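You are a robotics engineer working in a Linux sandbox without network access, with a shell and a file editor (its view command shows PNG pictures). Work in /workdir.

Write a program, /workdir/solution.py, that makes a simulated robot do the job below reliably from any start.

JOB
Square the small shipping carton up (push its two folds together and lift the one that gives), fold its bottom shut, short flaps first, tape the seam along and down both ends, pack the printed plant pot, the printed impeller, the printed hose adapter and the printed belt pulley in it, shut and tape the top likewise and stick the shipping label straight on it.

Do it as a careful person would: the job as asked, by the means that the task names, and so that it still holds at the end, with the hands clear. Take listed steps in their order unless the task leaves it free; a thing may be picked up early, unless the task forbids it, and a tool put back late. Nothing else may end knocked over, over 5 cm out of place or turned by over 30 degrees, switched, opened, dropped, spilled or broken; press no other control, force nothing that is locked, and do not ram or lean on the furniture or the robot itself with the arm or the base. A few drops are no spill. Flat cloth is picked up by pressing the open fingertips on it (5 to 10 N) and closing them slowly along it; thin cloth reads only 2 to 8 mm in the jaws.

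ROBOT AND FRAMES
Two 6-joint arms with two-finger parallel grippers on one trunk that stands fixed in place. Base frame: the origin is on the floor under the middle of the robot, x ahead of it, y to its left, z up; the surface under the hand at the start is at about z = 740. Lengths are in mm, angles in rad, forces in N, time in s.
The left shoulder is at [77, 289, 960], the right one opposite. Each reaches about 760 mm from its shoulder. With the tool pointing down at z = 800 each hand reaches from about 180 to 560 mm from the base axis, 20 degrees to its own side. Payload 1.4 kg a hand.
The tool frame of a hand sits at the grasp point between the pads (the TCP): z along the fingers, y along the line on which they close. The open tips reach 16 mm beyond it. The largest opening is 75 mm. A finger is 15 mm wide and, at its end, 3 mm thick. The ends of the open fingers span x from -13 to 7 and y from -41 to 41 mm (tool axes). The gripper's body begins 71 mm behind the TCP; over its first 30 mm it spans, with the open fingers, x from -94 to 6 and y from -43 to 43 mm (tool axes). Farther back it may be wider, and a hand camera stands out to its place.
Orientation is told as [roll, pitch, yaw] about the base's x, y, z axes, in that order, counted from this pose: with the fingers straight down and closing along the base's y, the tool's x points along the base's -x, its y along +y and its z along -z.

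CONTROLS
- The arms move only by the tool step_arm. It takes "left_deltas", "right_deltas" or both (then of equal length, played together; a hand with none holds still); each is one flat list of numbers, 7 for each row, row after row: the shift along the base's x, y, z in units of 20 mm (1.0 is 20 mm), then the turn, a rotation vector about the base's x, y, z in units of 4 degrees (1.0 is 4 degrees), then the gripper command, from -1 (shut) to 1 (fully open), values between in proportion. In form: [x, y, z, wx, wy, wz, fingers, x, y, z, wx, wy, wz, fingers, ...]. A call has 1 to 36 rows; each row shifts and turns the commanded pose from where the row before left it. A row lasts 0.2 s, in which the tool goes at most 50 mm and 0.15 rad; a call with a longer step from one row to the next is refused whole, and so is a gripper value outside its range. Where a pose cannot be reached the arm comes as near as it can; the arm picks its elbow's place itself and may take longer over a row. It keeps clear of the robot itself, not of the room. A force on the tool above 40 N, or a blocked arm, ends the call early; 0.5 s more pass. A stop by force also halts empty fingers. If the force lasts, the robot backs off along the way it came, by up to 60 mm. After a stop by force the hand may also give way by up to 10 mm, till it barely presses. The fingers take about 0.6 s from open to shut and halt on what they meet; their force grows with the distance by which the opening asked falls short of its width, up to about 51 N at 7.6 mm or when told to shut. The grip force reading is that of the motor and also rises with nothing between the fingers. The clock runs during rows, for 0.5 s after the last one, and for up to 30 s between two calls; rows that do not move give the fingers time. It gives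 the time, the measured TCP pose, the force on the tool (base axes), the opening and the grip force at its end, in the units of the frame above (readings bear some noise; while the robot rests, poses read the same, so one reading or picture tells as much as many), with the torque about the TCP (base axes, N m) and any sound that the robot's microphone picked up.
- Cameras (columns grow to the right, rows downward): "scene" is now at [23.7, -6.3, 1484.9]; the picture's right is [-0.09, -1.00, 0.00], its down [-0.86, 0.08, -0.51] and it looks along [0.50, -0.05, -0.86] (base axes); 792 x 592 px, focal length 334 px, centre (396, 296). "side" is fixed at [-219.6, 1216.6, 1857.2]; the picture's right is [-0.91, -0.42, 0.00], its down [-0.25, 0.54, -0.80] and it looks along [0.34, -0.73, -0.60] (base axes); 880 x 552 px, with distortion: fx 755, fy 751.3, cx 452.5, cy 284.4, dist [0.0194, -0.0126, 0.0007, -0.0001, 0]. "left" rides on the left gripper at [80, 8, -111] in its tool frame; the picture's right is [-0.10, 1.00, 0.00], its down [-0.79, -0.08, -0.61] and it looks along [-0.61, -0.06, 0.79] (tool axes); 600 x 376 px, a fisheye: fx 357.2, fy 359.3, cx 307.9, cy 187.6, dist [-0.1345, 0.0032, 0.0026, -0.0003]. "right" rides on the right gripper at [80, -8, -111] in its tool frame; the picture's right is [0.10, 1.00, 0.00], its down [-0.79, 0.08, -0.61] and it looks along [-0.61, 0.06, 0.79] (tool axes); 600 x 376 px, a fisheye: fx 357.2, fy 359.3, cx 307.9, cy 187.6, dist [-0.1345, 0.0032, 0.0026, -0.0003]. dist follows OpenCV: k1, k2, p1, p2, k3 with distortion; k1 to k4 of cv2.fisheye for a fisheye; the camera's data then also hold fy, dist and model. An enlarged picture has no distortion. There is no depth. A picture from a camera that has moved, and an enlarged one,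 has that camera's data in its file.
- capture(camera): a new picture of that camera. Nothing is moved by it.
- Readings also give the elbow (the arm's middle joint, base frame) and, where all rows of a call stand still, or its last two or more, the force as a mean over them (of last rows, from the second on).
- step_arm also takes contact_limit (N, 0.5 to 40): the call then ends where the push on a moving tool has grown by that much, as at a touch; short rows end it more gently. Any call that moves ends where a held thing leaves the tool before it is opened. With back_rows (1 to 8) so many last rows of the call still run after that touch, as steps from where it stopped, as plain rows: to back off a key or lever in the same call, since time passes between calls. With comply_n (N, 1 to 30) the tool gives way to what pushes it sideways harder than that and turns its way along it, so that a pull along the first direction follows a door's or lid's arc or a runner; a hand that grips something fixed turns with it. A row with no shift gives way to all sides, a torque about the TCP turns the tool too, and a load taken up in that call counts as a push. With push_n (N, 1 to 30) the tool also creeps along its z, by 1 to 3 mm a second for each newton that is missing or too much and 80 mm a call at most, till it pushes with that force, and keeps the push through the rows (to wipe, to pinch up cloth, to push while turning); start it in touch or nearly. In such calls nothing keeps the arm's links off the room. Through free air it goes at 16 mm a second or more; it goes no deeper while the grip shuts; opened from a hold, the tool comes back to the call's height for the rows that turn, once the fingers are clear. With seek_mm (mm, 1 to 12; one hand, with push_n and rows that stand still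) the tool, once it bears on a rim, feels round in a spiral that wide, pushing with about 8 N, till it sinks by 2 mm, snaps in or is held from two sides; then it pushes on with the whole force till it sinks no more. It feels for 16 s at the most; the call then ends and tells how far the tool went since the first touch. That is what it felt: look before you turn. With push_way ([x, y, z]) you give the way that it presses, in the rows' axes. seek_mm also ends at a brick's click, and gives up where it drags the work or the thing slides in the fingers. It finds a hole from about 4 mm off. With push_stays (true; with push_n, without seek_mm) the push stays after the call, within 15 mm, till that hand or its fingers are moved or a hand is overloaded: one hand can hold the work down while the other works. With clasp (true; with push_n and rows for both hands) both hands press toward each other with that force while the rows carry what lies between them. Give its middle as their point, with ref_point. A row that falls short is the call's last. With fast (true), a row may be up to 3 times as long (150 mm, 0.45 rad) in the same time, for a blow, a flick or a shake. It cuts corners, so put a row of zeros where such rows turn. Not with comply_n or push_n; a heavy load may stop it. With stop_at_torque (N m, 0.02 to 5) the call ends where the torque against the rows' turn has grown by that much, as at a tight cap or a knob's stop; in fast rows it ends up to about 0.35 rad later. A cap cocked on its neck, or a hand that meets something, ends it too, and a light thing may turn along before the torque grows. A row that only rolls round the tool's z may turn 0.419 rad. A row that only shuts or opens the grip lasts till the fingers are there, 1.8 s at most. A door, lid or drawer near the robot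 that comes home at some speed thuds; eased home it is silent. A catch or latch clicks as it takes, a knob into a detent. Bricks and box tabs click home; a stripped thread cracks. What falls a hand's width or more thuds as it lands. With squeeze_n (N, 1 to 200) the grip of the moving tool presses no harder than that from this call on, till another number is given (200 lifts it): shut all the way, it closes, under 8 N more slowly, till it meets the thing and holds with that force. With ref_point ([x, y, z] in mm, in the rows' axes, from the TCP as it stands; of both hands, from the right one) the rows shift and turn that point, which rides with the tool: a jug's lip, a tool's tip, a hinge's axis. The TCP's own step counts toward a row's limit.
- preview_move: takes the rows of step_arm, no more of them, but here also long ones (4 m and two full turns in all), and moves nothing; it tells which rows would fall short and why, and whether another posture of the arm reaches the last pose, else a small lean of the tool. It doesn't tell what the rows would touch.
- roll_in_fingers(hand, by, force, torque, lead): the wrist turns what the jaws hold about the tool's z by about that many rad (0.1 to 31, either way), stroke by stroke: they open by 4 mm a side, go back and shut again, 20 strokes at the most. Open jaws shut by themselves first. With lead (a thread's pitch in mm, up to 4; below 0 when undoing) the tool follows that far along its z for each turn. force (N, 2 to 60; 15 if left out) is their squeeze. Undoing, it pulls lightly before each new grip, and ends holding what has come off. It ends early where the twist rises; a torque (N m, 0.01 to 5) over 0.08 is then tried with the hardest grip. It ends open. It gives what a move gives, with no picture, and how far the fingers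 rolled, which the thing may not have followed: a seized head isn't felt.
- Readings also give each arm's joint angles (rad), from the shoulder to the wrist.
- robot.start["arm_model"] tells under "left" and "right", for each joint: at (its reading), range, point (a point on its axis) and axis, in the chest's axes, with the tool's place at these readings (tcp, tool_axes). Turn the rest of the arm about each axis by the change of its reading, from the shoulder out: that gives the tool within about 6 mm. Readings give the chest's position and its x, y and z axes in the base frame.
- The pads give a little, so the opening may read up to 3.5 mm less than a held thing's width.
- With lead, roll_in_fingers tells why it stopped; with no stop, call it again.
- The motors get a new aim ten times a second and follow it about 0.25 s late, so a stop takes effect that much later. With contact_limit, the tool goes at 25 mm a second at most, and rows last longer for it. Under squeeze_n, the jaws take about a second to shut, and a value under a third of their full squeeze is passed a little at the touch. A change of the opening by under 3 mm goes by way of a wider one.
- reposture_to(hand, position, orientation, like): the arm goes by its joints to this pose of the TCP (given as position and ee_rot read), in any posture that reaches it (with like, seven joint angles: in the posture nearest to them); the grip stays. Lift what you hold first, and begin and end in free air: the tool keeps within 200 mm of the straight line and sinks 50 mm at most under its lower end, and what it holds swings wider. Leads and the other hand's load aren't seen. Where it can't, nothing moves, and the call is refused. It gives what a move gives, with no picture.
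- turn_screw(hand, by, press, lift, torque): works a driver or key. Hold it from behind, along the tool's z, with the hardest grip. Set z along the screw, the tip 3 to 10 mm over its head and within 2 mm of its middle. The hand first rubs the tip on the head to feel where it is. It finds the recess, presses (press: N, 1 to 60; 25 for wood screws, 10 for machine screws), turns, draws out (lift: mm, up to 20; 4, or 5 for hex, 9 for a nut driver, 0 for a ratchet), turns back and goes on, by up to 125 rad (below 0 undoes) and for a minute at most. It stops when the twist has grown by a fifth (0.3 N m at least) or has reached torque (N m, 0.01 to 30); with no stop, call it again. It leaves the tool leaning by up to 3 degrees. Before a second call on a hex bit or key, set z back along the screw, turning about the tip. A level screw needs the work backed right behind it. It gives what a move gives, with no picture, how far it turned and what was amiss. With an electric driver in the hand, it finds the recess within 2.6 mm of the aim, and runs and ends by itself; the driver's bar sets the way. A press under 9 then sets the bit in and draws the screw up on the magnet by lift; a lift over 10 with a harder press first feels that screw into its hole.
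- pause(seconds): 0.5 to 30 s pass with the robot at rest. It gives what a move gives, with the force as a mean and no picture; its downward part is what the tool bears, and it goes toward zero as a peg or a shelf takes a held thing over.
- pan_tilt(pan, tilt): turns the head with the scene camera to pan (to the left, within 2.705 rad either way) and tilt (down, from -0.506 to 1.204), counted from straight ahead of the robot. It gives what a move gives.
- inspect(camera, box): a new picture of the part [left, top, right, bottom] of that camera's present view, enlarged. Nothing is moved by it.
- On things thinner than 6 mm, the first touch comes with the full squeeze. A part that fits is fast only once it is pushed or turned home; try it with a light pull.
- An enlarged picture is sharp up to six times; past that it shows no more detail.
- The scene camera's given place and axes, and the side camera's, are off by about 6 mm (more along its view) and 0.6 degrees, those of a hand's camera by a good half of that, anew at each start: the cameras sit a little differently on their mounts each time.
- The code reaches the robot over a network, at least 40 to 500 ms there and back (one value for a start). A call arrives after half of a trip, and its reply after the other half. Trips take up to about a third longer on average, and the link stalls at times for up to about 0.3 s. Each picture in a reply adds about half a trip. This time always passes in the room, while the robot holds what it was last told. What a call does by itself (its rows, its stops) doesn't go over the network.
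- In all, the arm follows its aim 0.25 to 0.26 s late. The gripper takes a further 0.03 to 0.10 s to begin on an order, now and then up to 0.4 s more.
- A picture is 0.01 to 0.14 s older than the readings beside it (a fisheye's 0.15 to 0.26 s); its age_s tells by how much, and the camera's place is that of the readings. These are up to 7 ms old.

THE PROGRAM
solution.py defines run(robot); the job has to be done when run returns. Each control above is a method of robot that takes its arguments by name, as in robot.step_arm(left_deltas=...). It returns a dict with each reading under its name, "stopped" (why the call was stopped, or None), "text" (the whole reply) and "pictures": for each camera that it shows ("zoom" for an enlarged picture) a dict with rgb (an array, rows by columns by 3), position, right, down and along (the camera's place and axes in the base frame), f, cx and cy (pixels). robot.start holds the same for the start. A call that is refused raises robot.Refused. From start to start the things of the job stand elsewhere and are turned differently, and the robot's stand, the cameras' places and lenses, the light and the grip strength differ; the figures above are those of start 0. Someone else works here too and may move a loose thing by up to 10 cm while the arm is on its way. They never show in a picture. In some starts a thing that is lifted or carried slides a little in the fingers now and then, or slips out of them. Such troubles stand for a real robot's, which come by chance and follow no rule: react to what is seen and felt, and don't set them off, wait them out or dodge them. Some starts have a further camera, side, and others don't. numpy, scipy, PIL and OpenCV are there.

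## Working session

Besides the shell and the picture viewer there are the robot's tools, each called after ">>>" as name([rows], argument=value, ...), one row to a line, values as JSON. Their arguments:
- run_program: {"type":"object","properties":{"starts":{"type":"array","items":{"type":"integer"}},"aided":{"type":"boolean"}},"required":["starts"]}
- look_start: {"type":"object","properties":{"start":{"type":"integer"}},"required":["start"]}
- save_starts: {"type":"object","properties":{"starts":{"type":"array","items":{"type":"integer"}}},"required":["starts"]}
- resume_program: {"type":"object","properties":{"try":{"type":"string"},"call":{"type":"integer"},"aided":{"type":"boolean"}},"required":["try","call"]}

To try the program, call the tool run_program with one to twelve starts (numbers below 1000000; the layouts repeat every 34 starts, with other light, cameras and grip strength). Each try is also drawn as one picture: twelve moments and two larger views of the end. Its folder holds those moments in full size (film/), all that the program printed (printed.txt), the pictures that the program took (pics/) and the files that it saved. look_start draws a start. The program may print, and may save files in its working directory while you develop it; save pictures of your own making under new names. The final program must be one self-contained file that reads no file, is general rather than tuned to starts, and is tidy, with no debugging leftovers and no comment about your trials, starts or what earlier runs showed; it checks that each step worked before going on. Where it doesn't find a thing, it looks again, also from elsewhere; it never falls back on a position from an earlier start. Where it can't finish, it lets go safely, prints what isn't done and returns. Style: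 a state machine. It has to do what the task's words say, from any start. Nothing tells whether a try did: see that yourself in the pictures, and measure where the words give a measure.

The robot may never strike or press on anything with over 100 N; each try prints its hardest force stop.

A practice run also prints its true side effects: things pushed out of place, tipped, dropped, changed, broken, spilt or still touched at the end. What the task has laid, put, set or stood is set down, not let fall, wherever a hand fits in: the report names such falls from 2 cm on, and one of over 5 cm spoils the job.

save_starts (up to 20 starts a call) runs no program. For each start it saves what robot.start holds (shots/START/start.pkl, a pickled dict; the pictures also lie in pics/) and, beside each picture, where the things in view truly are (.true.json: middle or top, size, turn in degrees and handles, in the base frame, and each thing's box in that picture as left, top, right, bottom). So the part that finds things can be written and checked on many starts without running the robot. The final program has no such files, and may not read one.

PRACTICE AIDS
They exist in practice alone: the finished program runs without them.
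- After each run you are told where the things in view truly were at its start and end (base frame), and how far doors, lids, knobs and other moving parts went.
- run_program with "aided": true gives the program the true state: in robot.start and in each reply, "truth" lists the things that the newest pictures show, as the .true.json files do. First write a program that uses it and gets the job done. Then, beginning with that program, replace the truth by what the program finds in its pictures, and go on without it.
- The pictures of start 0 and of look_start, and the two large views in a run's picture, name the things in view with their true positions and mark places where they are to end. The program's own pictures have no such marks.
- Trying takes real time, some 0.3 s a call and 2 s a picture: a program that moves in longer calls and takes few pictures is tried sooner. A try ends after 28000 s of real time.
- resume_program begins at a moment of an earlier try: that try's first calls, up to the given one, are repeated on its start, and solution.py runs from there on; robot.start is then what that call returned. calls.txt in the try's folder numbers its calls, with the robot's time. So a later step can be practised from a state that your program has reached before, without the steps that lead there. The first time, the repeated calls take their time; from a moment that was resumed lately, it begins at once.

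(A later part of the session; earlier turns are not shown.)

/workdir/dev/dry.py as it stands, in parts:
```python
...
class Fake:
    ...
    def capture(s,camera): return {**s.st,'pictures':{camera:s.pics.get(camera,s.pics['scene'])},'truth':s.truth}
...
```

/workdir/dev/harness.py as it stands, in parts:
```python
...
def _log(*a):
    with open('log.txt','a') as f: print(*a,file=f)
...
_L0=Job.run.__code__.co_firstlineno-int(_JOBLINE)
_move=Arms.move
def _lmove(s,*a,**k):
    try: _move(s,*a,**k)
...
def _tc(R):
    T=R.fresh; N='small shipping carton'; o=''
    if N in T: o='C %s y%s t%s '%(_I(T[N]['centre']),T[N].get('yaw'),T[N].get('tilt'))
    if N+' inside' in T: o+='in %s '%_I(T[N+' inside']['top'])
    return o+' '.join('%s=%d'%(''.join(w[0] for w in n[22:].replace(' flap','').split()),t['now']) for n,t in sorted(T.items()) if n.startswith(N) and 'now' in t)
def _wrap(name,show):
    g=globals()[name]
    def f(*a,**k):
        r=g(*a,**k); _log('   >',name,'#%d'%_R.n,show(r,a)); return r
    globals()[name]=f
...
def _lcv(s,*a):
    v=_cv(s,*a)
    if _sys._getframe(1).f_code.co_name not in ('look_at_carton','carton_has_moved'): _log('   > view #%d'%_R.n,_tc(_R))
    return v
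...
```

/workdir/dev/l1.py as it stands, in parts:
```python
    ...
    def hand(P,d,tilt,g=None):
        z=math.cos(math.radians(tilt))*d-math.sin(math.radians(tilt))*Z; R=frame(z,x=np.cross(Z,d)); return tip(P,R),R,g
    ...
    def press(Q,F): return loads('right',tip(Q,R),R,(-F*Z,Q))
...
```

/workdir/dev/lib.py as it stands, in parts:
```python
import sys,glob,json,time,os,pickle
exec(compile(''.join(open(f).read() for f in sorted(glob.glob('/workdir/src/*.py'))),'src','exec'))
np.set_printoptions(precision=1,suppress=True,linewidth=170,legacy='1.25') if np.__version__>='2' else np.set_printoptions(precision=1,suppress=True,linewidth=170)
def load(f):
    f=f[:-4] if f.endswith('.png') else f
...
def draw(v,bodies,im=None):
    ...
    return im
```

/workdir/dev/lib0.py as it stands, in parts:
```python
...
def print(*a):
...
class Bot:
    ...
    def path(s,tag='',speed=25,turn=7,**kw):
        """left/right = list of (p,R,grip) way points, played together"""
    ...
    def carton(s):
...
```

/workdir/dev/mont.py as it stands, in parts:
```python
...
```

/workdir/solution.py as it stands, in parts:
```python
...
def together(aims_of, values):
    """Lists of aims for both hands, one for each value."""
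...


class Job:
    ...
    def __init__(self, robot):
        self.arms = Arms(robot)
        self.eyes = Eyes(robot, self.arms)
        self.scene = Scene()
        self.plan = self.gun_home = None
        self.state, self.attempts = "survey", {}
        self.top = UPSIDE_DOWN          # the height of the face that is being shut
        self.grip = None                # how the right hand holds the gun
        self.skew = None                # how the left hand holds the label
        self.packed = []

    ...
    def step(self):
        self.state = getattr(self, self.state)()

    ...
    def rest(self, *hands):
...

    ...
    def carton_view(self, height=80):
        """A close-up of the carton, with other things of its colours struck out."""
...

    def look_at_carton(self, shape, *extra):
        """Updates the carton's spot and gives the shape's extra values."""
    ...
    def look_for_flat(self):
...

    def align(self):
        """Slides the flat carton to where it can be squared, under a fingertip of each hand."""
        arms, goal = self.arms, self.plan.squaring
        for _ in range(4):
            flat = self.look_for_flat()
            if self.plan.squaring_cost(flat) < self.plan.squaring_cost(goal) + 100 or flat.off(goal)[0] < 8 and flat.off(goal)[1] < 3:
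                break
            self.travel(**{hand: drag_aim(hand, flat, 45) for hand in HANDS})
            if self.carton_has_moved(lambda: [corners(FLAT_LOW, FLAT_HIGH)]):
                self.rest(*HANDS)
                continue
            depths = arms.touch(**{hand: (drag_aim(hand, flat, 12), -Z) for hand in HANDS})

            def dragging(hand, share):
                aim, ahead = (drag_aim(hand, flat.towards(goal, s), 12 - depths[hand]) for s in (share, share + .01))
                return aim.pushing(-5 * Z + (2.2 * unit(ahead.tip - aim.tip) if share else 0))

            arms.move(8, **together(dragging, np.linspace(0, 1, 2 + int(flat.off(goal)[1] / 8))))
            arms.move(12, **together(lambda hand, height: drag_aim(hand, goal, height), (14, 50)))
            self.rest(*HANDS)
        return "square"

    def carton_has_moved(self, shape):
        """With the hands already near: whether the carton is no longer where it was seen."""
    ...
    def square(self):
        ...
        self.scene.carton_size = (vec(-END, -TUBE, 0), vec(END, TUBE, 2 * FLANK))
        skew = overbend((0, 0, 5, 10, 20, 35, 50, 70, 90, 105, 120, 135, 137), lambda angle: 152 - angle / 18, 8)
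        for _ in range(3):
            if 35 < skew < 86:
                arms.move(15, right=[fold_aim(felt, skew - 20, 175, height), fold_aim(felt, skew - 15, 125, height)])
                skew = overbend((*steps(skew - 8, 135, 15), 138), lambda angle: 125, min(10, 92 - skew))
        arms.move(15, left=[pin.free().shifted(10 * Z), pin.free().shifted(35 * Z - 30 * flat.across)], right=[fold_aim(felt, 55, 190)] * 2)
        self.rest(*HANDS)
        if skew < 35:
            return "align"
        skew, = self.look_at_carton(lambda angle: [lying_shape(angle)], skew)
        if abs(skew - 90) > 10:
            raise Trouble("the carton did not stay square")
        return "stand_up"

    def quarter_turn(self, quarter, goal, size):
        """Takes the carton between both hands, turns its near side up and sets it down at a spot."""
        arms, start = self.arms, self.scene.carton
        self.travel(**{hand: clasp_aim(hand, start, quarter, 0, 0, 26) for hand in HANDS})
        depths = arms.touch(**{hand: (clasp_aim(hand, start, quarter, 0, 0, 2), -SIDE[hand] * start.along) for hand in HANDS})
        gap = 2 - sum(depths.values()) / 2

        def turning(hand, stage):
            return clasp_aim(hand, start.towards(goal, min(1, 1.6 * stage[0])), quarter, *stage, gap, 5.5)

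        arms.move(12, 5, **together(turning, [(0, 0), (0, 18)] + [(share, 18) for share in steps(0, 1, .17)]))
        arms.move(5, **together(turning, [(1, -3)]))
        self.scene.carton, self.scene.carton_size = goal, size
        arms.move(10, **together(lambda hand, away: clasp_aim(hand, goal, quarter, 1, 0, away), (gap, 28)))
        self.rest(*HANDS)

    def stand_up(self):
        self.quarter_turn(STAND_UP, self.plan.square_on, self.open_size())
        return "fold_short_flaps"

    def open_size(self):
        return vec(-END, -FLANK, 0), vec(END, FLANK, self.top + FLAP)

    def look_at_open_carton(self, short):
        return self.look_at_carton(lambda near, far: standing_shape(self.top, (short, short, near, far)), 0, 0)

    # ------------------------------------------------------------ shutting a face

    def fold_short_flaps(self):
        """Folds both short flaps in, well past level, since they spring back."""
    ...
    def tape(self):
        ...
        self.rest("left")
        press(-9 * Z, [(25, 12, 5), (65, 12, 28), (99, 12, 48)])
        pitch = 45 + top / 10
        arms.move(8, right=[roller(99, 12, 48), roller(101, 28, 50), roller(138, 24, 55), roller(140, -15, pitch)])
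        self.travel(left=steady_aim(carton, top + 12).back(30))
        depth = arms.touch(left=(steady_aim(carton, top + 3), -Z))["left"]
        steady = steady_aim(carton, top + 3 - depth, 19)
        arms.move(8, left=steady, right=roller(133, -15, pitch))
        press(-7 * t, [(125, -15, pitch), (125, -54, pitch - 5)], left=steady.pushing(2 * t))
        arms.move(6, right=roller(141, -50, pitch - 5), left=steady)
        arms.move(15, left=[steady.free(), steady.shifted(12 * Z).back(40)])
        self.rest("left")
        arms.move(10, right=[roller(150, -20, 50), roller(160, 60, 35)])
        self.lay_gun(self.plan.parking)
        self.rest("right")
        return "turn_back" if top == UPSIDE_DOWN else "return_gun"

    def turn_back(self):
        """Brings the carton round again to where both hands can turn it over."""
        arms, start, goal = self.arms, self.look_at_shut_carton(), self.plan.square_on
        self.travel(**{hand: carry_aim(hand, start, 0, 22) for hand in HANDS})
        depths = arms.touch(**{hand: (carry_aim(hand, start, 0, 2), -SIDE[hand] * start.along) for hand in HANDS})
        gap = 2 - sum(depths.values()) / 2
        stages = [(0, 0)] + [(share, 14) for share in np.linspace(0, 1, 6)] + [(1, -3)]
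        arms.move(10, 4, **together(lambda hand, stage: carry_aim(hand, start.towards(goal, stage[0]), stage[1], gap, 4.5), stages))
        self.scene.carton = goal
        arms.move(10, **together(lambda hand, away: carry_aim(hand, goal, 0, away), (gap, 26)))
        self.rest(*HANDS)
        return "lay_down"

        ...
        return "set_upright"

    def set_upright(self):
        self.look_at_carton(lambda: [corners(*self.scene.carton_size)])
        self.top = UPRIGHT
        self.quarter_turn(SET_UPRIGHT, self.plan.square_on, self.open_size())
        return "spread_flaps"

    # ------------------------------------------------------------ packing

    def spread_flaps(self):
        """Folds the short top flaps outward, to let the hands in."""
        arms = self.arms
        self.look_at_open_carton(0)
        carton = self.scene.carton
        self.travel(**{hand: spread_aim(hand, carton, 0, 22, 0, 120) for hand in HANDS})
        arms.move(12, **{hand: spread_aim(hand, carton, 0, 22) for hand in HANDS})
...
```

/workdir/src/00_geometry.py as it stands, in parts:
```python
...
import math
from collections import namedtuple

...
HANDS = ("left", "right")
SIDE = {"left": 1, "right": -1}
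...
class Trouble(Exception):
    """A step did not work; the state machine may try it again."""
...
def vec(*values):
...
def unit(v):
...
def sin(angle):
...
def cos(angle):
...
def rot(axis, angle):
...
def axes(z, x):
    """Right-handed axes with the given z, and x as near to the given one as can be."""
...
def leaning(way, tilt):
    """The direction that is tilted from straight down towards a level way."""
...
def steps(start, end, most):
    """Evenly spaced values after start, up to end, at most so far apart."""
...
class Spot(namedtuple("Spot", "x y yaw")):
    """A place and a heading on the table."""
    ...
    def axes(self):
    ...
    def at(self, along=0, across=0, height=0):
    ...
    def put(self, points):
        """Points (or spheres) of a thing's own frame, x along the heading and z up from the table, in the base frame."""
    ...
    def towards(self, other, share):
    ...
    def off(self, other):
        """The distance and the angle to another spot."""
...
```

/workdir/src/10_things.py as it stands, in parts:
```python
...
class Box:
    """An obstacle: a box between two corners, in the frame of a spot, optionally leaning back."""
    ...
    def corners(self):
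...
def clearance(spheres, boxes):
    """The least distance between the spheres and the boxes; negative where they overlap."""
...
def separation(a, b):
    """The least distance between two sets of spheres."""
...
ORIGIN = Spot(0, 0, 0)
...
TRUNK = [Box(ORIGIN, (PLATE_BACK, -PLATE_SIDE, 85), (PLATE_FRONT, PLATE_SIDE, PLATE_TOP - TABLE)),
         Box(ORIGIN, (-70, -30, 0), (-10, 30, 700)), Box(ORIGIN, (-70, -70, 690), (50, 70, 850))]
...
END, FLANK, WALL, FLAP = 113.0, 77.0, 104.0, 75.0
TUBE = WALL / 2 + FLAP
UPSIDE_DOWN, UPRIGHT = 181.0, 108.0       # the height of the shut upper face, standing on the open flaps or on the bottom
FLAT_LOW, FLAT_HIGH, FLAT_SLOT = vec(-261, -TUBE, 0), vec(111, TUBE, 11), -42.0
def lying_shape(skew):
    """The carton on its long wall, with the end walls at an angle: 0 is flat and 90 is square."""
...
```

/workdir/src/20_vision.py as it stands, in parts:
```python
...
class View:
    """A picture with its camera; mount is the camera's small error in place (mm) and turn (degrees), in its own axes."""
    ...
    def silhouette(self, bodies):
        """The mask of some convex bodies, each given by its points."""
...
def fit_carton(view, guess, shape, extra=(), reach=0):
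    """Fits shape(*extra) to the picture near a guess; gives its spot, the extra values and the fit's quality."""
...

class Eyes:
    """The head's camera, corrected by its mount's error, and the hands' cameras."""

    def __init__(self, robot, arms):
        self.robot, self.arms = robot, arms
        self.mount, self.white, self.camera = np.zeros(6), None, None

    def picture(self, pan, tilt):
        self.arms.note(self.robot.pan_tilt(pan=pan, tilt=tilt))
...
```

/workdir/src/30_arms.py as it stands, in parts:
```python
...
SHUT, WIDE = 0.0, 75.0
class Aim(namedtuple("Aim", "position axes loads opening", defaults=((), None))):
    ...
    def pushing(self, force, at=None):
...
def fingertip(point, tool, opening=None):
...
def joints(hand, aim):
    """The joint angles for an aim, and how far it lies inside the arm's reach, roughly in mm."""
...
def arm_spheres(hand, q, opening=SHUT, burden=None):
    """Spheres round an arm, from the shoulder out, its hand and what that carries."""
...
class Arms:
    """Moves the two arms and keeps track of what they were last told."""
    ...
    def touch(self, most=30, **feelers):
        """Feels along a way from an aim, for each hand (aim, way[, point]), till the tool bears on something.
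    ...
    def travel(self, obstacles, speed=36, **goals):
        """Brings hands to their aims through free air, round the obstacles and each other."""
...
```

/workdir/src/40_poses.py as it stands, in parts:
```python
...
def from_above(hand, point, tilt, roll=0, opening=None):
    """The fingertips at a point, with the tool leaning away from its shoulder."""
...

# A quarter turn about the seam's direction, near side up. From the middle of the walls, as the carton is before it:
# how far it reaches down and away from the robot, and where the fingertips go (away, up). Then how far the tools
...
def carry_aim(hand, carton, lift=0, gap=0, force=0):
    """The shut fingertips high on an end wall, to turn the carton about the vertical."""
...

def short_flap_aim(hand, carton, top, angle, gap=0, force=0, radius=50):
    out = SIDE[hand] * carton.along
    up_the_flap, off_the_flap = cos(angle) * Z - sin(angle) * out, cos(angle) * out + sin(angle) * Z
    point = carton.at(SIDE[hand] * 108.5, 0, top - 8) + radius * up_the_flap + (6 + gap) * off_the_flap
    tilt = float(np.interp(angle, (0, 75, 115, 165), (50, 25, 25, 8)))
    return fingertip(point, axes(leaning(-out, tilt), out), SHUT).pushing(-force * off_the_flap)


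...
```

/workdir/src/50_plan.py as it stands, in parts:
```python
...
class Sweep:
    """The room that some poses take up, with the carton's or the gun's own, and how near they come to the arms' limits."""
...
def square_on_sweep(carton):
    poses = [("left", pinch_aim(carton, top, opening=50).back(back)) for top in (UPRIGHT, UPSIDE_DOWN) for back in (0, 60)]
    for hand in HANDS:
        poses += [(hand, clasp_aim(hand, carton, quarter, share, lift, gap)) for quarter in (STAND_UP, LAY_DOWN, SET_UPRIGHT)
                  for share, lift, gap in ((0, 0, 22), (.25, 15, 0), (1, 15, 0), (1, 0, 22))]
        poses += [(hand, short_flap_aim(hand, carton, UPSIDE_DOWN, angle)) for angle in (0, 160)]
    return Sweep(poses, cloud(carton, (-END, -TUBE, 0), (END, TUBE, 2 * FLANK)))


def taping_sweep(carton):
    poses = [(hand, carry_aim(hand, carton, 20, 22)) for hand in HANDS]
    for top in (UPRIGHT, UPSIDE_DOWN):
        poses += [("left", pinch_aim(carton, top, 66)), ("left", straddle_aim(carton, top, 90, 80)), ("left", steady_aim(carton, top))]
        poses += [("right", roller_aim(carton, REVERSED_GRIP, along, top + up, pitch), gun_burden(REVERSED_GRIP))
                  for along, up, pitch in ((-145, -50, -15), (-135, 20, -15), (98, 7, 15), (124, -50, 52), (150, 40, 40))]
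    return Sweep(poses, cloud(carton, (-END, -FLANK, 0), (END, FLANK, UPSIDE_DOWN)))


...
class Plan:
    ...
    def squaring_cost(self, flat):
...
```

```bash
cd /workdir && cat >> dev/harness.py <<'EOF'
def _stepwise(job,every=2,cam='side'):
    move=job.arms.move
    def m(*a,**k):
        L=[v for v in k.values() if isinstance(v,list)]
        n=len(L[0]) if L else 1
        if _sys._getframe(1).f_code.co_name in ('travel','touch'): return move(*a,**k)
        for i in range(0,n,every):
            move(*a,**{h:(v[i:i+every] if isinstance(v,list) else v) for h,v in k.items()})
            p=_R.capture(camera=cam)['pictures'][cam]; _log('   > step #%d'%_R.n,_tc(_R))
    job.arms.move=m
EOF
./mk set_upright "_stepwise(job)"; grep -c side runs/055_start0/calls.txt; ls start0/pics
```

```text
02:14:27
0
000_left.json
000_left.png
000_right.json
000_right.png
000_scene.json
000_scene.png
000_side.json
000_side.png
```

>>> resume_program(try="runs/055_start0", call=187, aided=true)

```text
start 0: the program ran to its end; ended at 413 s after 0 calls; force stops 0; side effects: none; picture: runs/056_start0/film.png
truly, at the start (base frame, mm): small shipping carton middle [407.0, -21.0, 742.0], turned -72.0 degrees; printed plant pot middle [387.0, 366.0, 764.0], turned 66.0 degrees; small shipping carton inside top [364.0, -34.0, 818.0], turned -72.0 degrees; printed impeller middle [389.0, 205.0, 753.0], turned 149.0 degrees; printed hose adapter middle [301.0, -304.0, 759.0], turned -127.0 degrees; printed belt pulley middle [286.0, -426.0, 751.0], turned -105.0 degrees; shipping label middle [524.0, 278.0, 815.0], turned -57.0 degrees; small shipping carton back bottom flap middle [368.0, -191.0, 751.0], turned to 0.0 degrees (shut 90.0, open 0.0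); small shipping carton front bottom flap middle [322.0, -48.0, 742.0], turned to 0.0 degrees (shut 90.0, open 0.0); small shipping carton left bottom flap middle [315.0, -13.0, 748.0], turned to 0.0 degrees (shut 90.0, open 0.0); small shipping carton back wall middle [453.0, -163.0, 751.0], turned to 178.0 degrees (shut 90.0, open 0.0); small shipping carton left wall middle [396.0, 13.0, 748.0], turned to 2.0 degrees (shut 90.0, open 0.0); small shipping carton left top flap middle [477.0, 39.0, 748.0], turned to 0.0 degrees (shut 90.0, open 0.0); small shipping carton back top flap middle [537.0, -136.0, 751.0], turned to 0.0 degrees (shut 90.0, open 0.0); small shipping carton front top flap middle [491.0, 7.0, 742.0], turned to 0.0 degrees (shut 90.0, open 0.0); label feeder middle [546.0, 292.0, 777.0], turned -57.0 degrees
truly, at the end (base frame, mm): small shipping carton middle [318.0, -21.0, 866.0], turned -88.0 degrees; printed plant pot middle [387.0, 366.0, 764.0], turned 66.0 degrees; small shipping carton inside top [395.0, -18.0, 911.0], turned -88.0 degrees; printed impeller middle [397.0, 237.0, 753.0], turned 123.0 degrees; printed hose adapter middle [292.0, -328.0, 759.0], turned -133.0 degrees; printed belt pulley middle [286.0, -426.0, 751.0], turned -105.0 degrees; shipping label middle [524.0, 278.0, 815.0], turned -57.0 degrees; small shipping carton right bottom flap middle [398.0, -92.0, 909.0], turned to 97.1 degrees (shut 90.0, open 0.0); small shipping carton left bottom flap middle [392.0, 56.0, 907.0], turned to 99.3 degrees (shut 90.0, open 0.0); small shipping carton left wall middle [391.0, 93.0, 866.0], turned to 89.6 degrees (shut 90.0, open 0.0); small shipping carton front bottom flap middle [356.0, -20.0, 917.0], turned to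 90.8 degrees (shut 90.0, open 0.0); small shipping carton back bottom flap middle [433.0, -17.0, 917.0], turned to 90.7 degrees (shut 90.0, open 0.0)
truly, parts that move: small shipping carton back bottom flap turns from 90 (shut) to 0 (open) degrees: 0 at the start, 0 to 90.8 on the way, 90.7 at the end; small shipping carton front bottom flap turns from 90 (shut) to 0 (open) degrees: 0 at the start, 0 to 91 on the way, 90.8 at the end; small shipping carton left bottom flap turns from 90 (shut) to 0 (open) degrees: 0 at the start, 0 to 100.6 on the way, 99.3 at the end; small shipping carton back wall turns from 90 (shut) to 0 (open) degrees: 178 at the start, 90.4 to 178 on the way, 90.4 at the end; small shipping carton left wall turns from 90 (shut) to 0 (open) degrees: 2 at the start, 2 to 89.6 on the way, 89.6 at the end; small shipping carton left top flap turns from 90 (shut) to 0 (open) degrees: 0 at the start, 0 to 0.3 on the way, 0.3 at the end; small shipping carton back top flap turns from 90 (shut) to 0 (open) degrees: 0 at the start, -2.4 to 3.5 on the way, 1.9 at the end; small shipping carton front top flap turns from 90 (shut) to 0 (open) degrees: 0 at the start, 0 to 5.9 on the way, 0.1 at the end
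```

```bash
cd /workdir && cat runs/056_start0/log.txt | tail -12; tail -5 runs/056_start0/printed.txt
```

```text
== EXC Traceback (most recent call last):
  File "solution.py", line 1966, in run
    Job.step=lstep; job.run(); _log('== end',job.state)
                    ~~~~~~~^^
  File "solution.py", line 1327, in run
    self.step()
    ~~~~~~~~~^^
  File "solution.py", line 1960, in lstep
    _Pk(open(name+'.pkl','wb')).dump((s,_R.n)); _json.dump(_key(s.arms.reading),open(name+'.json','w'))
    ~~~~~~~~~~~~~~~~~~~~~~~~~~~~~~~~^^^^^^^^^^
AttributeError: Can't get local object '_stepwise.<locals>.m'
```

```bash
cd /workdir && python3 - <<'EOF'
p='/workdir/dev/harness.py'; s=open(p).read()
s=s.replace("    move=job.arms.move\n    def m(*a,**k):","    move=Arms.move\n    def m(*a,**k):").replace("    job.arms.move=m\n","    Arms.move=m\n")
open(p,'w').write(s)
EOF
./mk set_upright "_stepwise(job)"
```

```text
02:19:03
```

>>> resume_program(try="runs/055_start0", call=187, aided=true)

```text
start 0: the program ran to its end; ended at 439 s after 16 calls; force stops 0; side effects: none; picture: runs/057_start0/film.png
truly, at the start (base frame, mm): small shipping carton middle [407.0, -21.0, 742.0], turned -72.0 degrees; printed plant pot middle [387.0, 366.0, 764.0], turned 66.0 degrees; small shipping carton inside top [364.0, -34.0, 818.0], turned -72.0 degrees; printed impeller middle [389.0, 205.0, 753.0], turned 149.0 degrees; printed hose adapter middle [301.0, -304.0, 759.0], turned -127.0 degrees; printed belt pulley middle [286.0, -426.0, 751.0], turned -105.0 degrees; shipping label middle [524.0, 278.0, 815.0], turned -57.0 degrees; small shipping carton back bottom flap middle [368.0, -191.0, 751.0], turned to 0.0 degrees (shut 90.0, open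 0.0); small shipping carton front bottom flap middle [322.0, -48.0, 742.0], turned to 0.0 degrees (shut 90.0, open 0.0); small shipping carton left bottom flap middle [315.0, -13.0, 748.0], turned to 0.0 degrees (shut 90.0, open 0.0); small shipping carton back wall middle [453.0, -163.0, 751.0], turned to 178.0 degrees (shut 90.0, open 0.0); small shipping carton left wall middle [396.0, 13.0, 748.0], turned to 2.0 degrees (shut 90.0, open 0.0); small shipping carton left top flap middle [477.0, 39.0, 748.0], turned to 0.0 degrees (shut 90.0, open 0.0); small shipping carton back top flap middle [537.0, -136.0, 751.0], turned to 0.0 degrees (shut 90.0, open 0.0); small shipping carton front top flap middle [491.0, 7.0, 742.0], turned to 0.0 degrees (shut 90.0, open 0.0); label feeder middle [546.0, 292.0, 777.0], turned -57.0 degrees
truly, at the end (base frame, mm): small shipping carton middle [304.0, 13.0, 895.0], turned -90.0 degrees; printed plant pot middle [387.0, 366.0, 764.0], turned 66.0 degrees; printed impeller middle [397.0, 237.0, 753.0], turned 123.0 degrees; printed hose adapter middle [292.0, -328.0, 759.0], turned -133.0 degrees; printed belt pulley middle [286.0, -426.0, 751.0], turned -105.0 degrees; shipping label middle [524.0, 278.0, 815.0], turned -57.0 degrees; small shipping carton left wall middle [304.0, 124.0, 818.0], turned to 89.5 degrees (shut 90.0, open 0.0); small shipping carton left bottom flap middle [346.0, 86.0, 819.0], turned to 97.9 degrees (shut 90.0, open 0.0)
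truly, parts that move: small shipping carton back bottom flap turns from 90 (shut) to 0 (open) degrees: 0 at the start, 0 to 90.7 on the way, 90.6 at the end; small shipping carton front bottom flap turns from 90 (shut) to 0 (open) degrees: 0 at the start, 0 to 90.8 on the way, 90.8 at the end; small shipping carton left bottom flap turns from 90 (shut) to 0 (open) degrees: 0 at the start, 0 to 99.3 on the way, 97.9 at the end; small shipping carton back wall turns from 90 (shut) to 0 (open) degrees: 178 at the start, 90.5 to 178 on the way, 90.5 at the end; small shipping carton left wall turns from 90 (shut) to 0 (open) degrees: 2 at the start, 2 to 89.6 on the way, 89.5 at the end; small shipping carton left top flap turns from 90 (shut) to 0 (open) degrees: 0 at the start, 0 to 0.3 on the way, 0.3 at the end; small shipping carton back top flap turns from 90 (shut) to 0 (open) degrees: 0 at the start, 0 to 0 on the way, 0 at the end; small shipping carton front top flap turns from 90 (shut) to 0 (open) degrees: 0 at the start, -0.9 to 1.1 on the way, 1.1 at the end
```

```bash
cd /workdir && ./lg 057 | cut -c1-150; ls runs/057_start0/pics | grep png | tr '\n' ' '
```

```text
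=== /workdir/runs/057_start0
resumed /workdir/runs/055_start0/snap_187_lay_down.pkl 0.7 lay_down
== lay_down call 187
   > fit_carton #188 394,-18,92 [] q0.99 | C 318,-21,866 y-88.0 t90 in 395,-18,911 bb=90 fb=90 lb=99 lw=89 rb=97 rw=89
#189 418s quarter_tu:271 m |l 361,121,872 e0,1,-3 F-1,-2,-6 w59.5 |r 374,-159,875 e3,-1,0 F0,0,1 w59.8
#190 420s quarter_tu:272 m |l 369,97,875 e7,12,0 F1,7,2 w59.5 |r 379,-134,875 e8,-10,0 F0,-9,4 w59.8
#191 421s quarter_tu:278 m |l 361,98,888 e-1,1,-5 F1,4,-4 w59.8 |r 369,-133,889 e-2,2,-4 F0,-3,-2 w59.8
   > step #192 C 320,-19,882 y-90.0 t96 in 401,-19,919 bb=90 fb=90 ft=1 lb=99 lt=0 lw=89 rb=97 rt=0 rw=89
#193 424s quarter_tu:278 m |l 371,108,920 e-4,1,-7 F2,4,-5 w59.8 |r 376,-123,926 e-3,1,-1 F-1,-4,-2 w59.8
   > step #194 C 334,-9,939 y-92.0 t131 in 421,-12,921 bb=90 fb=90 ft=1 lb=99 lt=0 lw=89 rb=96 rt=0 rw=89
#195 426s quarter_tu:278 m |l 386,116,911 e-7,1,-5 F-9,2,-1 w59.8 |r 393,-116,917 e0,0,1 F-4,-4,0 w59.8
   > step #196 C 374,-1,941 y-96.0 t174 bb=90 bw=90 fb=90 ft=1 lb=98 lt=0 lw=89 rb=96 rt=0 rw=89
#197 429s quarter_tu:278 m |l 404,116,868 e-4,0,5 F-10,6,4 w59.8 |r 414,-116,869 e6,-1,6 F-8,-4,4 w59.8
   > step #198 C 409,-3,897 y-96.0 t146 bb=90 bw=90 fb=90 ft=1 lb=98 lt=0 lw=89 rb=96 rt=0 rw=89
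#199 431s quarter_tu:279 m |l 408,116,866 e0,0,24 F4,8,4 w60.0 |r 420,-116,865 e12,0,23 F-2,-8,6 w60.0
   > step #200 C 414,-3,895 y-96.0 t144 bb=90 bw=90 fb=90 ft=1 lb=98 lt=0 lw=89 rb=96 rt=0 rw=89
#201 432s quarter_tu:281 m |l 407,141,847 e-1,0,2 F-2,-1,-1 w59.5 |r 411,-140,845 e3,1,0 F0,2,2 w59.8
   > step #202 C 304,13,895 y-90.0 t180 bb=90 bw=90 fb=90 lb=97 lt=0 lw=89 rb=96 rt=0 rw=89
#203 439s quarter_tu:282 m |l 391,298,1218 e-3,-2,-2 F2,-2,0 w59.5 |r 394,-299,1217 e0,1,-3 F0,0,0 w59.8
== set_upright call 203
== stopped
236_zoom.png 240_side.png 242_side.png 244_side.png 246_side.png 249_side.png 251_side.png 
```

```bash
cd /workdir && cat > /tmp/e.py <<'EOF'
import sys; sys.path.insert(0,'/workdir/dev'); from ed import *
s=open('/workdir/src/40_poses.py').read()
a=s.index('# A quarter turn about'); b=s.index('def short_flap_aim')
s=s[:a]+'''# A quarter turn about the seam's direction, near side up. The carton swings between two fingertips, so they take it
# level with its centre of gravity and on the near side of that. From the middle of the walls, as the carton is before:
# how far it reaches down and away from the robot, and where the fingertips go (away, up).
Quarter = namedtuple("Quarter", "below beyond axle dips slants")
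STAND_UP = Quarter(FLANK, TUBE, (-39, 0), (22, 112), (62, 56))
LAY_DOWN = Quarter(TUBE, FLANK, (-54, -5), (27, 117), (56, 50))
SET_UPRIGHT = Quarter(FLANK, WALL / 2 + 3, (-41, 0), (24, 114), (56, 46))


def clasp_aim(hand, carton, quarter, share, lift=0, gap=0, force=0):
    """The shut fingertips on an end wall, part of the way through a quarter turn."""
    inward, turn = -SIDE[hand] * carton.along, rot(carton.along, 90 * share)
    dip, slant = (np.interp(share, (0, 1), ends) for ends in (quarter.dips, quarter.slants))
    tool = axes(cos(slant) * leaning(carton.across, 90 - dip) + sin(slant) * inward, inward)
    height = quarter.beyond * sin(90 * share) + quarter.below * cos(90 * share) + lift
    point = carton.at(SIDE[hand] * (END + gap), 0, height) + turn @ (quarter.axle[0] * carton.across + quarter.axle[1] * Z)
    return fingertip(point, tool, SHUT).pushing(force * inward)


def slide_aim(hand, carton, height):
    """The shut fingertips on the shut bottom, to slide the carton about."""
    return from_above(hand, carton.at(SIDE[hand] * 88, 0, height), 32, 0, SHUT)


'''+s[b:]
open('/workdir/src/40_poses.py','w').write(s)
EOF
python3 /tmp/e.py; cat > dev/s_q.py <<'EOF'
exec(open('/workdir/dev/lib.py').read())
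table=[Box(ORIGIN,(0,-900,-40),(900,900,0))]
for name in ('STAND_UP','LAY_DOWN','SET_UPRIGHT'):
  Q=globals()[name]
  for xs in ((400,450),):
    for which in (0,1):
      res=[]
      for dip in (range(20,71,10) if which==0 else range(70,121,10)):
        for slant in (30,38,46,54,62):
          q=Q._replace(dips=(dip,dip),slants=(slant,slant)); v=[]
          for x in xs:
            for y in (-40,40):
              c=Spot(x,y,90); sw=Sweep([(h,clasp_aim(h,c,q,which,l,g)) for h in HANDS for l,g in ((0,0),(0,24),(18,0))])
              v.append((sw.reach,clearance(sw.spheres,TRUNK),clearance(sw.spheres,table)))
          m=np.min(v,0); res.append((round(min(m[0]/2,m[1],m[2])),dip,slant,*map(round,m)))
      print(name,which,sorted(res)[::-1][:4],[r for r in res if r[1]==(30 if which==0 else 110)][2:])
for c in (Spot(455,-70,137),Spot(480,-120,135),Spot(400,0,90),Spot(450,-40,90)):
    A=[(h,slide_aim(h,c,181)) for h in HANDS]; S=[arm_spheres(h,joints(h,a)[0]) for h,a in A]; print(c,round(Sweep(A).reach),round(separation(*S)))
EOF
python3 dev/s_q.py
```

```text
STAND_UP 0 [(26, 50, 54, 52, 71, 38), (26, 40, 46, 53, 40, 46), (25, 50, 62, 53, 68, 25), (24, 50, 46, 48, 64, 52)] [(-6, 30, 46, -12, 22, 42), (-4, 30, 54, -8, 41, 33), (-1, 30, 62, -2, 62, 24)]
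STAND_UP 1 [(24, 70, 62, 47, 74, 118), (24, 70, 54, 48, 77, 131), (23, 100, 54, 46, 69, 132), (23, 100, 46, 45, 71, 147)] [(8, 110, 46, 15, 67, 145), (10, 110, 54, 20, 66, 131), (10, 110, 62, 20, 64, 118)]
LAY_DOWN 0 [(29, 40, 62, 59, 63, 69), (27, 40, 54, 54, 55, 80), (25, 50, 62, 51, 75, 70), (25, 50, 54, 50, 77, 83)] [(13, 30, 46, 27, 27, 87), (11, 30, 54, 22, 35, 78), (11, 30, 62, 22, 49, 69)]
LAY_DOWN 1 [(24, 70, 54, 48, 75, 96), (23, 100, 54, 45, 68, 97), (23, 80, 54, 45, 73, 97), (23, 70, 62, 47, 72, 83)] [(20, 110, 46, 39, 65, 110), (21, 110, 54, 42, 64, 96), (21, 110, 62, 41, 62, 83)]
SET_UPRIGHT 0 [(26, 50, 54, 52, 69, 38), (26, 40, 46, 51, 38, 46), (25, 50, 62, 53, 68, 25), (24, 50, 46, 48, 63, 52)] [(-7, 30, 46, -14, 20, 42), (-5, 30, 54, -10, 39, 33), (-2, 30, 62, -4, 60, 24)]
SET_UPRIGHT 1 [(24, 110, 54, 48, 60, 61), (24, 110, 46, 48, 62, 75), (24, 70, 62, 47, 68, 48), (24, 70, 54, 48, 72, 61)] [(24, 110, 46, 48, 62, 75), (24, 110, 54, 48, 60, 61), (22, 110, 62, 43, 58, 48)]
Spot(x=455, y=-70, yaw=137) 94 74
Spot(x=480, y=-120, yaw=135) 79 72
Spot(x=400, y=0, yaw=90) 169 79
Spot(x=450, y=-40, yaw=90) 116 79
```

```bash
cd /workdir && ls runs/055_start0/pics | grep zoom.png | tr '\n' ' '; python3 dev/mont.py view/a.png 3 0.5 $(ls runs/055_start0/pics/*zoom.png | tail -8 | head -3)
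```

```text
167_zoom.png 169_zoom.png 172_zoom.png 179_zoom.png 187_zoom.png 225_zoom.png 233_zoom.png 241_zoom.png 250_zoom.png 258_zoom.png 262_zoom.png 267_zoom.png 273_zoom.png 
```

View /workdir/view/a.png

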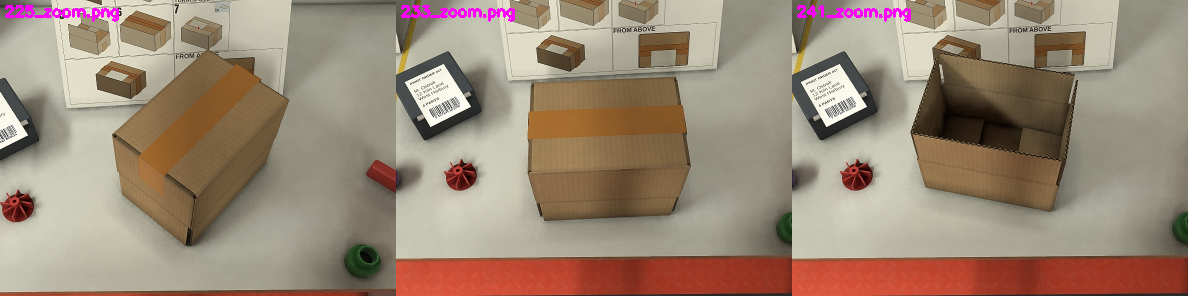

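```bash
cd /workdir && cat > /tmp/t.py <<'EOF'
exec(open('/workdir/dev/lib.py').read())
P='runs/055_start0/pics/'
for n,g in (('233',Spot(394,-18,92)),('241',Spot(430,-10,78)),('250',Spot(400,0,90))):
    v=View(load(P+n+'_zoom')); s,_,q=fit_carton(v,g,lambda:[corners((-END,-84,0),(END,84,168))],(),50)
    top=v.silhouette([s.put(corners((-95,-65,168),(95,65,168)))])>0; near=v.silhouette([s.put(corners((-95,84,20),(95,84,150)))])>0
    h,sa,va=v.hsv
    print(n,np.array(s),round(q,2),'top v',np.percentile(va[top],[5,15,50,90]).round(2).tolist(),'s',np.percentile(sa[top],[5,50,80,90]).round(2).tolist(),'near v',np.percentile(va[near],[5,50,90]).round(2).tolist(),'s',np.percentile(sa[near],[5,50,75,90]).round(2).tolist())
EOF
python3 /tmp/t.py | sed 's/\(\.[0-9][0-9]\)[0-9]*/\1/g'
```

```text
233 [397.8 -17.1  92.6] 0.87 top v [0.7, 0.73, 0.81, 0.95] s [0.38, 0.41, 0.67, 0.68] near v [0.55, 0.72, 0.8] s [0.38, 0.41, 0.42, 0.44]
241 [430.1  -9.2  77.9] 0.88 top v [0.12, 0.2, 0.48, 0.72] s [0.32, 0.37, 0.55, 0.63] near v [0.64, 0.8, 0.88] s [0.39, 0.41, 0.43, 0.44]
250 [401.2   0.8  92.2] 0.86 top v [0.73, 0.75, 0.82, 0.92] s [0.37, 0.39, 0.4, 0.4] near v [0.57, 0.74, 0.86] s [0.39, 0.43, 0.58, 0.61]
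```

```bash
cd /workdir && cat > /tmp/e.py <<'EOF'
import sys; sys.path.insert(0,'/workdir/dev'); from ed import *
sub('40_poses','''STAND_UP = Quarter(FLANK, TUBE, (-39, 0), (22, 112), (62, 56))
LAY_DOWN = Quarter(TUBE, FLANK, (-54, -5), (27, 117), (56, 50))
SET_UPRIGHT = Quarter(FLANK, WALL / 2 + 3, (-41, 0), (24, 114), (56, 46))
''','''STAND_UP = Quarter(FLANK, TUBE, (-39, -2), (45, 100), (52, 52))
LAY_DOWN = Quarter(TUBE, FLANK, (-54, -6), (42, 100), (56, 52))
SET_UPRIGHT = Quarter(FLANK, WALL / 2 + 3, (-41, -2), (45, 108), (52, 48))

# The ways in which the carton with the taped bottom can be: the box that it fills, and the turn that it needs next.
Posture = namedtuple("Posture", "low high quarter")
POSTURES = {"upside down": Posture((-END, -FLANK, 0), (END, FLANK, UPSIDE_DOWN), LAY_DOWN),
            "lying": Posture((-END, -WALL / 2 - 4, 0), (END, TUBE, 2 * FLANK), SET_UPRIGHT),
            "backwards": Posture((-END, -TUBE, 0), (END, WALL / 2 + 4, 2 * FLANK), STAND_UP),
            "open": Posture((-END, -FLANK, 0), (END, FLANK, UPRIGHT + FLAP), None)}
''')
sub('40_poses','''"""The shut fingertips on the shut bottom, to slide the carton about."""''','''"""The shut fingertips on the squared carton's upper side, to slide it about."""''')
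sub('50_plan','''    poses = [(hand, carry_aim(hand, carton, 20, 22)) for hand in HANDS]
''','''    poses = [(hand, slide_aim(hand, carton, UPSIDE_DOWN + 30)) for hand in HANDS]
''')
sub('50_plan','''((0, 0, 22), (.25, 15, 0), (1, 15, 0), (1, 0, 22))''','''((0, 0, 22), (.4, 15, 0), (1, 15, 0), (1, 0, 22))''')
sub('20_vision','''class Eyes:''','''def find_posture(view, guess, depth, height):
    """About where the squared carton is, and which way up, by where its dark inside or its tape shows."""
    spot, _, quality = fit_carton(view, guess, lambda: [corners((-END, -depth / 2, 0), (END, depth / 2, height))], (), 100)
    top = view.silhouette([spot.put(corners((-95, -65, height), (95, 65, height)))]) & view.seen > 0
    near = view.silhouette([spot.put(corners((-95, depth / 2, 20), (95, depth / 2, 150)))]) & view.seen > 0
    if quality < .6 or min(top.sum(), near.sum()) < 100:
        raise Trouble("the carton was not found")
    _, saturation, value = view.hsv
    if np.percentile(value[top], 12) < .55 * np.percentile(value[top], 90):
        return spot, "open"
    stripes = [np.percentile(saturation[face], 88) - np.percentile(saturation[face], 25) for face in (top, near)]
    return spot, "upside down" if stripes[0] > .11 else "backwards" if stripes[1] > .11 else "lying"


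class Eyes:''')
fn('60_job','align','''
    def slide(self, goal, aim_of, height, shape):
        """Slides the carton over the table, under a fingertip of each hand."""
        arms, start = self.arms, self.scene.carton
        self.travel(**{hand: aim_of(hand, start, height + 35) for hand in HANDS})
        self.check_carton(shape)
        depths = arms.touch(**{hand: (aim_of(hand, start, height + 2), -Z) for hand in HANDS})

        def dragging(hand, share):
            aim, ahead = (aim_of(hand, start.towards(goal, s), height + 2 - depths[hand]) for s in (share, share + .01))
            return aim.pushing(-5 * Z + (2.2 * unit(ahead.tip - aim.tip) if share else 0))

        arms.move(8, **together(dragging, np.linspace(0, 1, 2 + int(start.off(goal)[1] / 8))))
        self.scene.carton = goal
        arms.move(12, **together(lambda hand, lift: aim_of(hand, goal, height + lift), (4, 40)))
        self.rest(*HANDS)

    def align(self):
        """Slides the flat carton to where it can be squared."""
        flat, goal = self.look_for_flat(), self.plan.squaring
        distance, angle = flat.off(goal)
        if self.plan.squaring_cost(flat) < self.plan.squaring_cost(goal) + 100 * self.visits["align"] or distance < 8 and angle < 3:
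            return "square"
        self.slide(goal, drag_aim, 10, [corners(FLAT_LOW, FLAT_HIGH)])
        return "align"
''')
fn('60_job','carton_has_moved','''
    def check_carton(self, bodies):
        """Makes sure, with the hands already near, that the carton is still where it was seen."""
        view, carton = self.carton_view(40), self.scene.carton
        here, _, quality = fit_carton(view, carton, lambda: bodies)
        if quality < .85:
            here = max((here, _, quality), fit_carton(view, carton, lambda: bodies, (), 100), key=lambda fit: fit[2])[0]
        distance, angle = here.off(carton)
        if distance > 16 or angle > 8:
            self.scene.carton = here
            raise Trouble("the carton has been moved")
''')
sub('60_job','''        if self.carton_has_moved(lambda: [corners(FLAT_LOW, FLAT_HIGH)]):
            self.rest(*HANDS)
            return "align"
''','''        self.check_carton([corners(FLAT_LOW, FLAT_HIGH)])
''')
fn('60_job','quarter_turn','''
    def quarter_turn(self, quarter, shape):
        """Takes the carton between both hands, swings its near side up and sets it down square on."""
        arms, start, goal = self.arms, self.scene.carton, self.plan.square_on
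        self.travel(**{hand: clasp_aim(hand, start, quarter, 0, 0, 26) for hand in HANDS})
        self.check_carton(shape)
        depths = arms.touch(**{hand: (clasp_aim(hand, start, quarter, 0, 0, 2), -SIDE[hand] * start.along) for hand in HANDS})
        gap = 2 - sum(depths.values()) / 2

        def turning(hand, stage):
            return clasp_aim(hand, start.towards(goal, min(1, 1.6 * stage[0])), quarter, *stage, gap, 5.5)

        arms.move(9, 4, **together(turning, [(0, 0), (0, 15)] + [(share, 18) for share in steps(0, 1, .17)]))
        arms.move(5, **together(turning, [(1, -3)]))
        self.scene.carton, self.scene.carton_size = goal, (vec(-END, -TUBE, 0), vec(END, TUBE, 2 * TUBE))
        arms.move(10, **together(lambda hand, away: clasp_aim(hand, goal, quarter, 1, 0, away), (gap, 28)))
        self.rest(*HANDS)
''')
fn('60_job','stand_up','''
    def stand_up(self):
        """Stands the squared carton on one of its open ends."""
        self.scene.carton, posture = find_posture(self.carton_view(), self.scene.carton, 204, 204)
        if posture == "open":
            self.scene.carton_size = (vec(-END, -FLANK, 0), vec(END, FLANK, 2 * TUBE))
            return "fold_short_flaps"
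        skew, = self.look_at_carton(lambda angle: [lying_shape(angle)], 90)
        if abs(skew - 90) > 10:
            raise Trouble("the carton is not square")
        self.quarter_turn(STAND_UP, [lying_shape(skew)])
        return "stand_up"
''')
sub('60_job','''        if skew < 35:
            return "align"
        skew, = self.look_at_carton(lambda angle: [lying_shape(angle)], skew)
        if abs(skew - 90) > 10:
            raise Trouble("the carton did not stay square")
        return "stand_up"
''','''        return "align" if skew < 35 else "stand_up"
''')
s=open('/workdir/src/60_job.py').read()
a=s.index('    def open_size('); b=s.index('    def look_at_open_carton')
s=s[:a]+s[b:]
a=s.index('    def turn_back('); b=s.index('    # ------------------------------------------------------------ packing')
s=s[:a]+'''    def turn_over(self):
        """Brings the carton round to where both hands can take it, and turns it by quarters till it is open at the top."""
        scene, goal = self.scene, self.plan.square_on
        scene.carton, name = find_posture(self.carton_view(), scene.carton, 168, 168)
        low, high, quarter = POSTURES[name]
        scene.carton_size, shape = (low, high), [corners(low, high)]
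        self.look_at_carton(lambda: shape)
        if name == "open":
            self.top = UPRIGHT
            return "spread_flaps"
        if scene.carton.off(goal)[0] > 40 or scene.carton.off(goal)[1] > 12:
            self.slide(goal, slide_aim, high[2], shape)
        else:
            self.quarter_turn(quarter, shape)
        return "turn_over"

'''+s[b:]
s=s.replace('"turn_back"','"turn_over"')
s=s.replace('''self.state, self.attempts = "survey", {}''','''self.state, self.visits = "survey", Counter()''')
s=s.replace('''        self.state = getattr(self, self.state)()''','''        self.visits[self.state] += 1
        self.state = getattr(self, self.state)()''')
s=s.replace('''press(-7 * t, [(125, -15, pitch), (125, -54, pitch - 5)], left=steady.pushing(2 * t))''','''press(-7 * t, [(125, -15, pitch), (125, -58, pitch - 5)], left=steady.pushing(2 * t))''')
open('/workdir/src/60_job.py','w').write(s)
sub('00_geometry','from collections import namedtuple','from collections import Counter, namedtuple')
EOF
python3 /tmp/e.py; sed -i "s/('look_at_carton','carton_has_moved')/('look_at_carton','check_carton','stand_up','turn_over')/" dev/harness.py; cat >> dev/harness.py <<'EOF'
_wrap('find_posture',lambda r,a:r[1])
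EOF
./mk none "job.visits=Counter(); job.state='turn_over'"
```

```text
02:23:14  File "solution.py", line 1894
    _PATCH='''job.visits=Counter(); job.state='turn_over''''
                                                           ^
SyntaxError: unterminated string literal (detected at line 1894)
```

>>> resume_program(try="runs/055_start0", call=187, aided=true)

```text
start 0: the program crashed; ended at 413 s after 0 calls; force stops 0; side effects: none; picture: runs/058_start0/film.png
truly, at the start (base frame, mm): small shipping carton middle [407.0, -21.0, 742.0], turned -72.0 degrees; printed plant pot middle [387.0, 366.0, 764.0], turned 66.0 degrees; small shipping carton inside top [364.0, -34.0, 818.0], turned -72.0 degrees; printed impeller middle [389.0, 205.0, 753.0], turned 149.0 degrees; printed hose adapter middle [301.0, -304.0, 759.0], turned -127.0 degrees; printed belt pulley middle [286.0, -426.0, 751.0], turned -105.0 degrees; shipping label middle [524.0, 278.0, 815.0], turned -57.0 degrees; small shipping carton back bottom flap middle [368.0, -191.0, 751.0], turned to 0.0 degrees (shut 90.0, open 0.0); small shipping carton front bottom flap middle [322.0, -48.0, 742.0], turned to 0.0 degrees (shut 90.0, open 0.0); small shipping carton left bottom flap middle [315.0, -13.0, 748.0], turned to 0.0 degrees (shut 90.0, open 0.0); small shipping carton back wall middle [453.0, -163.0, 751.0], turned to 178.0 degrees (shut 90.0, open 0.0); small shipping carton left wall middle [396.0, 13.0, 748.0], turned to 2.0 degrees (shut 90.0, open 0.0); small shipping carton left top flap middle [477.0, 39.0, 748.0], turned to 0.0 degrees (shut 90.0, open 0.0); small shipping carton back top flap middle [537.0, -136.0, 751.0], turned to 0.0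 degrees (shut 90.0, open 0.0); small shipping carton front top flap middle [491.0, 7.0, 742.0], turned to 0.0 degrees (shut 90.0, open 0.0); label feeder middle [546.0, 292.0, 777.0], turned -57.0 degrees
truly, at the end (base frame, mm): small shipping carton middle [318.0, -21.0, 866.0], turned -88.0 degrees; printed plant pot middle [387.0, 366.0, 764.0], turned 66.0 degrees; small shipping carton inside top [395.0, -18.0, 911.0], turned -88.0 degrees; printed impeller middle [397.0, 237.0, 753.0], turned 123.0 degrees; printed hose adapter middle [292.0, -328.0, 759.0], turned -133.0 degrees; printed belt pulley middle [286.0, -426.0, 751.0], turned -105.0 degrees; shipping label middle [524.0, 278.0, 815.0], turned -57.0 degrees; small shipping carton right bottom flap middle [398.0, -92.0, 909.0], turned to 97.1 degrees (shut 90.0, open 0.0); small shipping carton left bottom flap middle [392.0, 56.0, 907.0], turned to 99.3 degrees (shut 90.0, open 0.0); small shipping carton left wall middle [391.0, 93.0, 866.0], turned to 89.6 degrees (shut 90.0, open 0.0); small shipping carton front bottom flap middle [356.0, -20.0, 917.0], turned to 90.8 degrees (shut 90.0, open 0.0); small shipping carton back bottom flap middle [433.0, -17.0, 917.0], turned to 90.7 degrees (shut 90.0, open 0.0)
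truly, parts that move: small shipping carton back bottom flap turns from 90 (shut) to 0 (open) degrees: 0 at the start, 0 to 90.7 on the way, 90.7 at the end; small shipping carton front bottom flap turns from 90 (shut) to 0 (open) degrees: 0 at the start, 0 to 90.8 on the way, 90.8 at the end; small shipping carton left bottom flap turns from 90 (shut) to 0 (open) degrees: 0 at the start, 0 to 99.3 on the way, 99.3 at the end; small shipping carton back wall turns from 90 (shut) to 0 (open) degrees: 178 at the start, 178 to 178 on the way, 178 at the end; small shipping carton left wall turns from 90 (shut) to 0 (open) degrees: 2 at the start, 2 to 89.6 on the way, 89.6 at the end; small shipping carton left top flap turns from 90 (shut) to 0 (open) degrees: 0 at the start, 0 to 0 on the way, 0 at the end; small shipping carton back top flap turns from 90 (shut) to 0 (open) degrees: 0 at the start, 0 to 0 on the way, 0 at the end; small shipping carton front top flap turns from 90 (shut) to 0 (open) degrees: 0 at the start, 0 to 0 on the way, 0 at the end
Traceback (most recent call last):
  File "solution.py", line 1894
    _PATCH='''job.visits=Counter(); job.state='turn_over''''
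                                                           ^
SyntaxError: unterminated string literal (detected at line 1894)
```

```bash
cd /workdir && ./lg 058 | cut -c1-150 | grep -v "tou |\|reach_roun"
```

```text
=== /workdir/runs/058_start0grep: /workdir/runs/058_start0/log.txt: No such file or directory
```

```bash
cd /workdir && sed -i "s/'''\$2'''/'''\$2 '''/" mk && ./mk none "job.visits=Counter(); job.state='turn_over'"
```

```text
02:23:59
```

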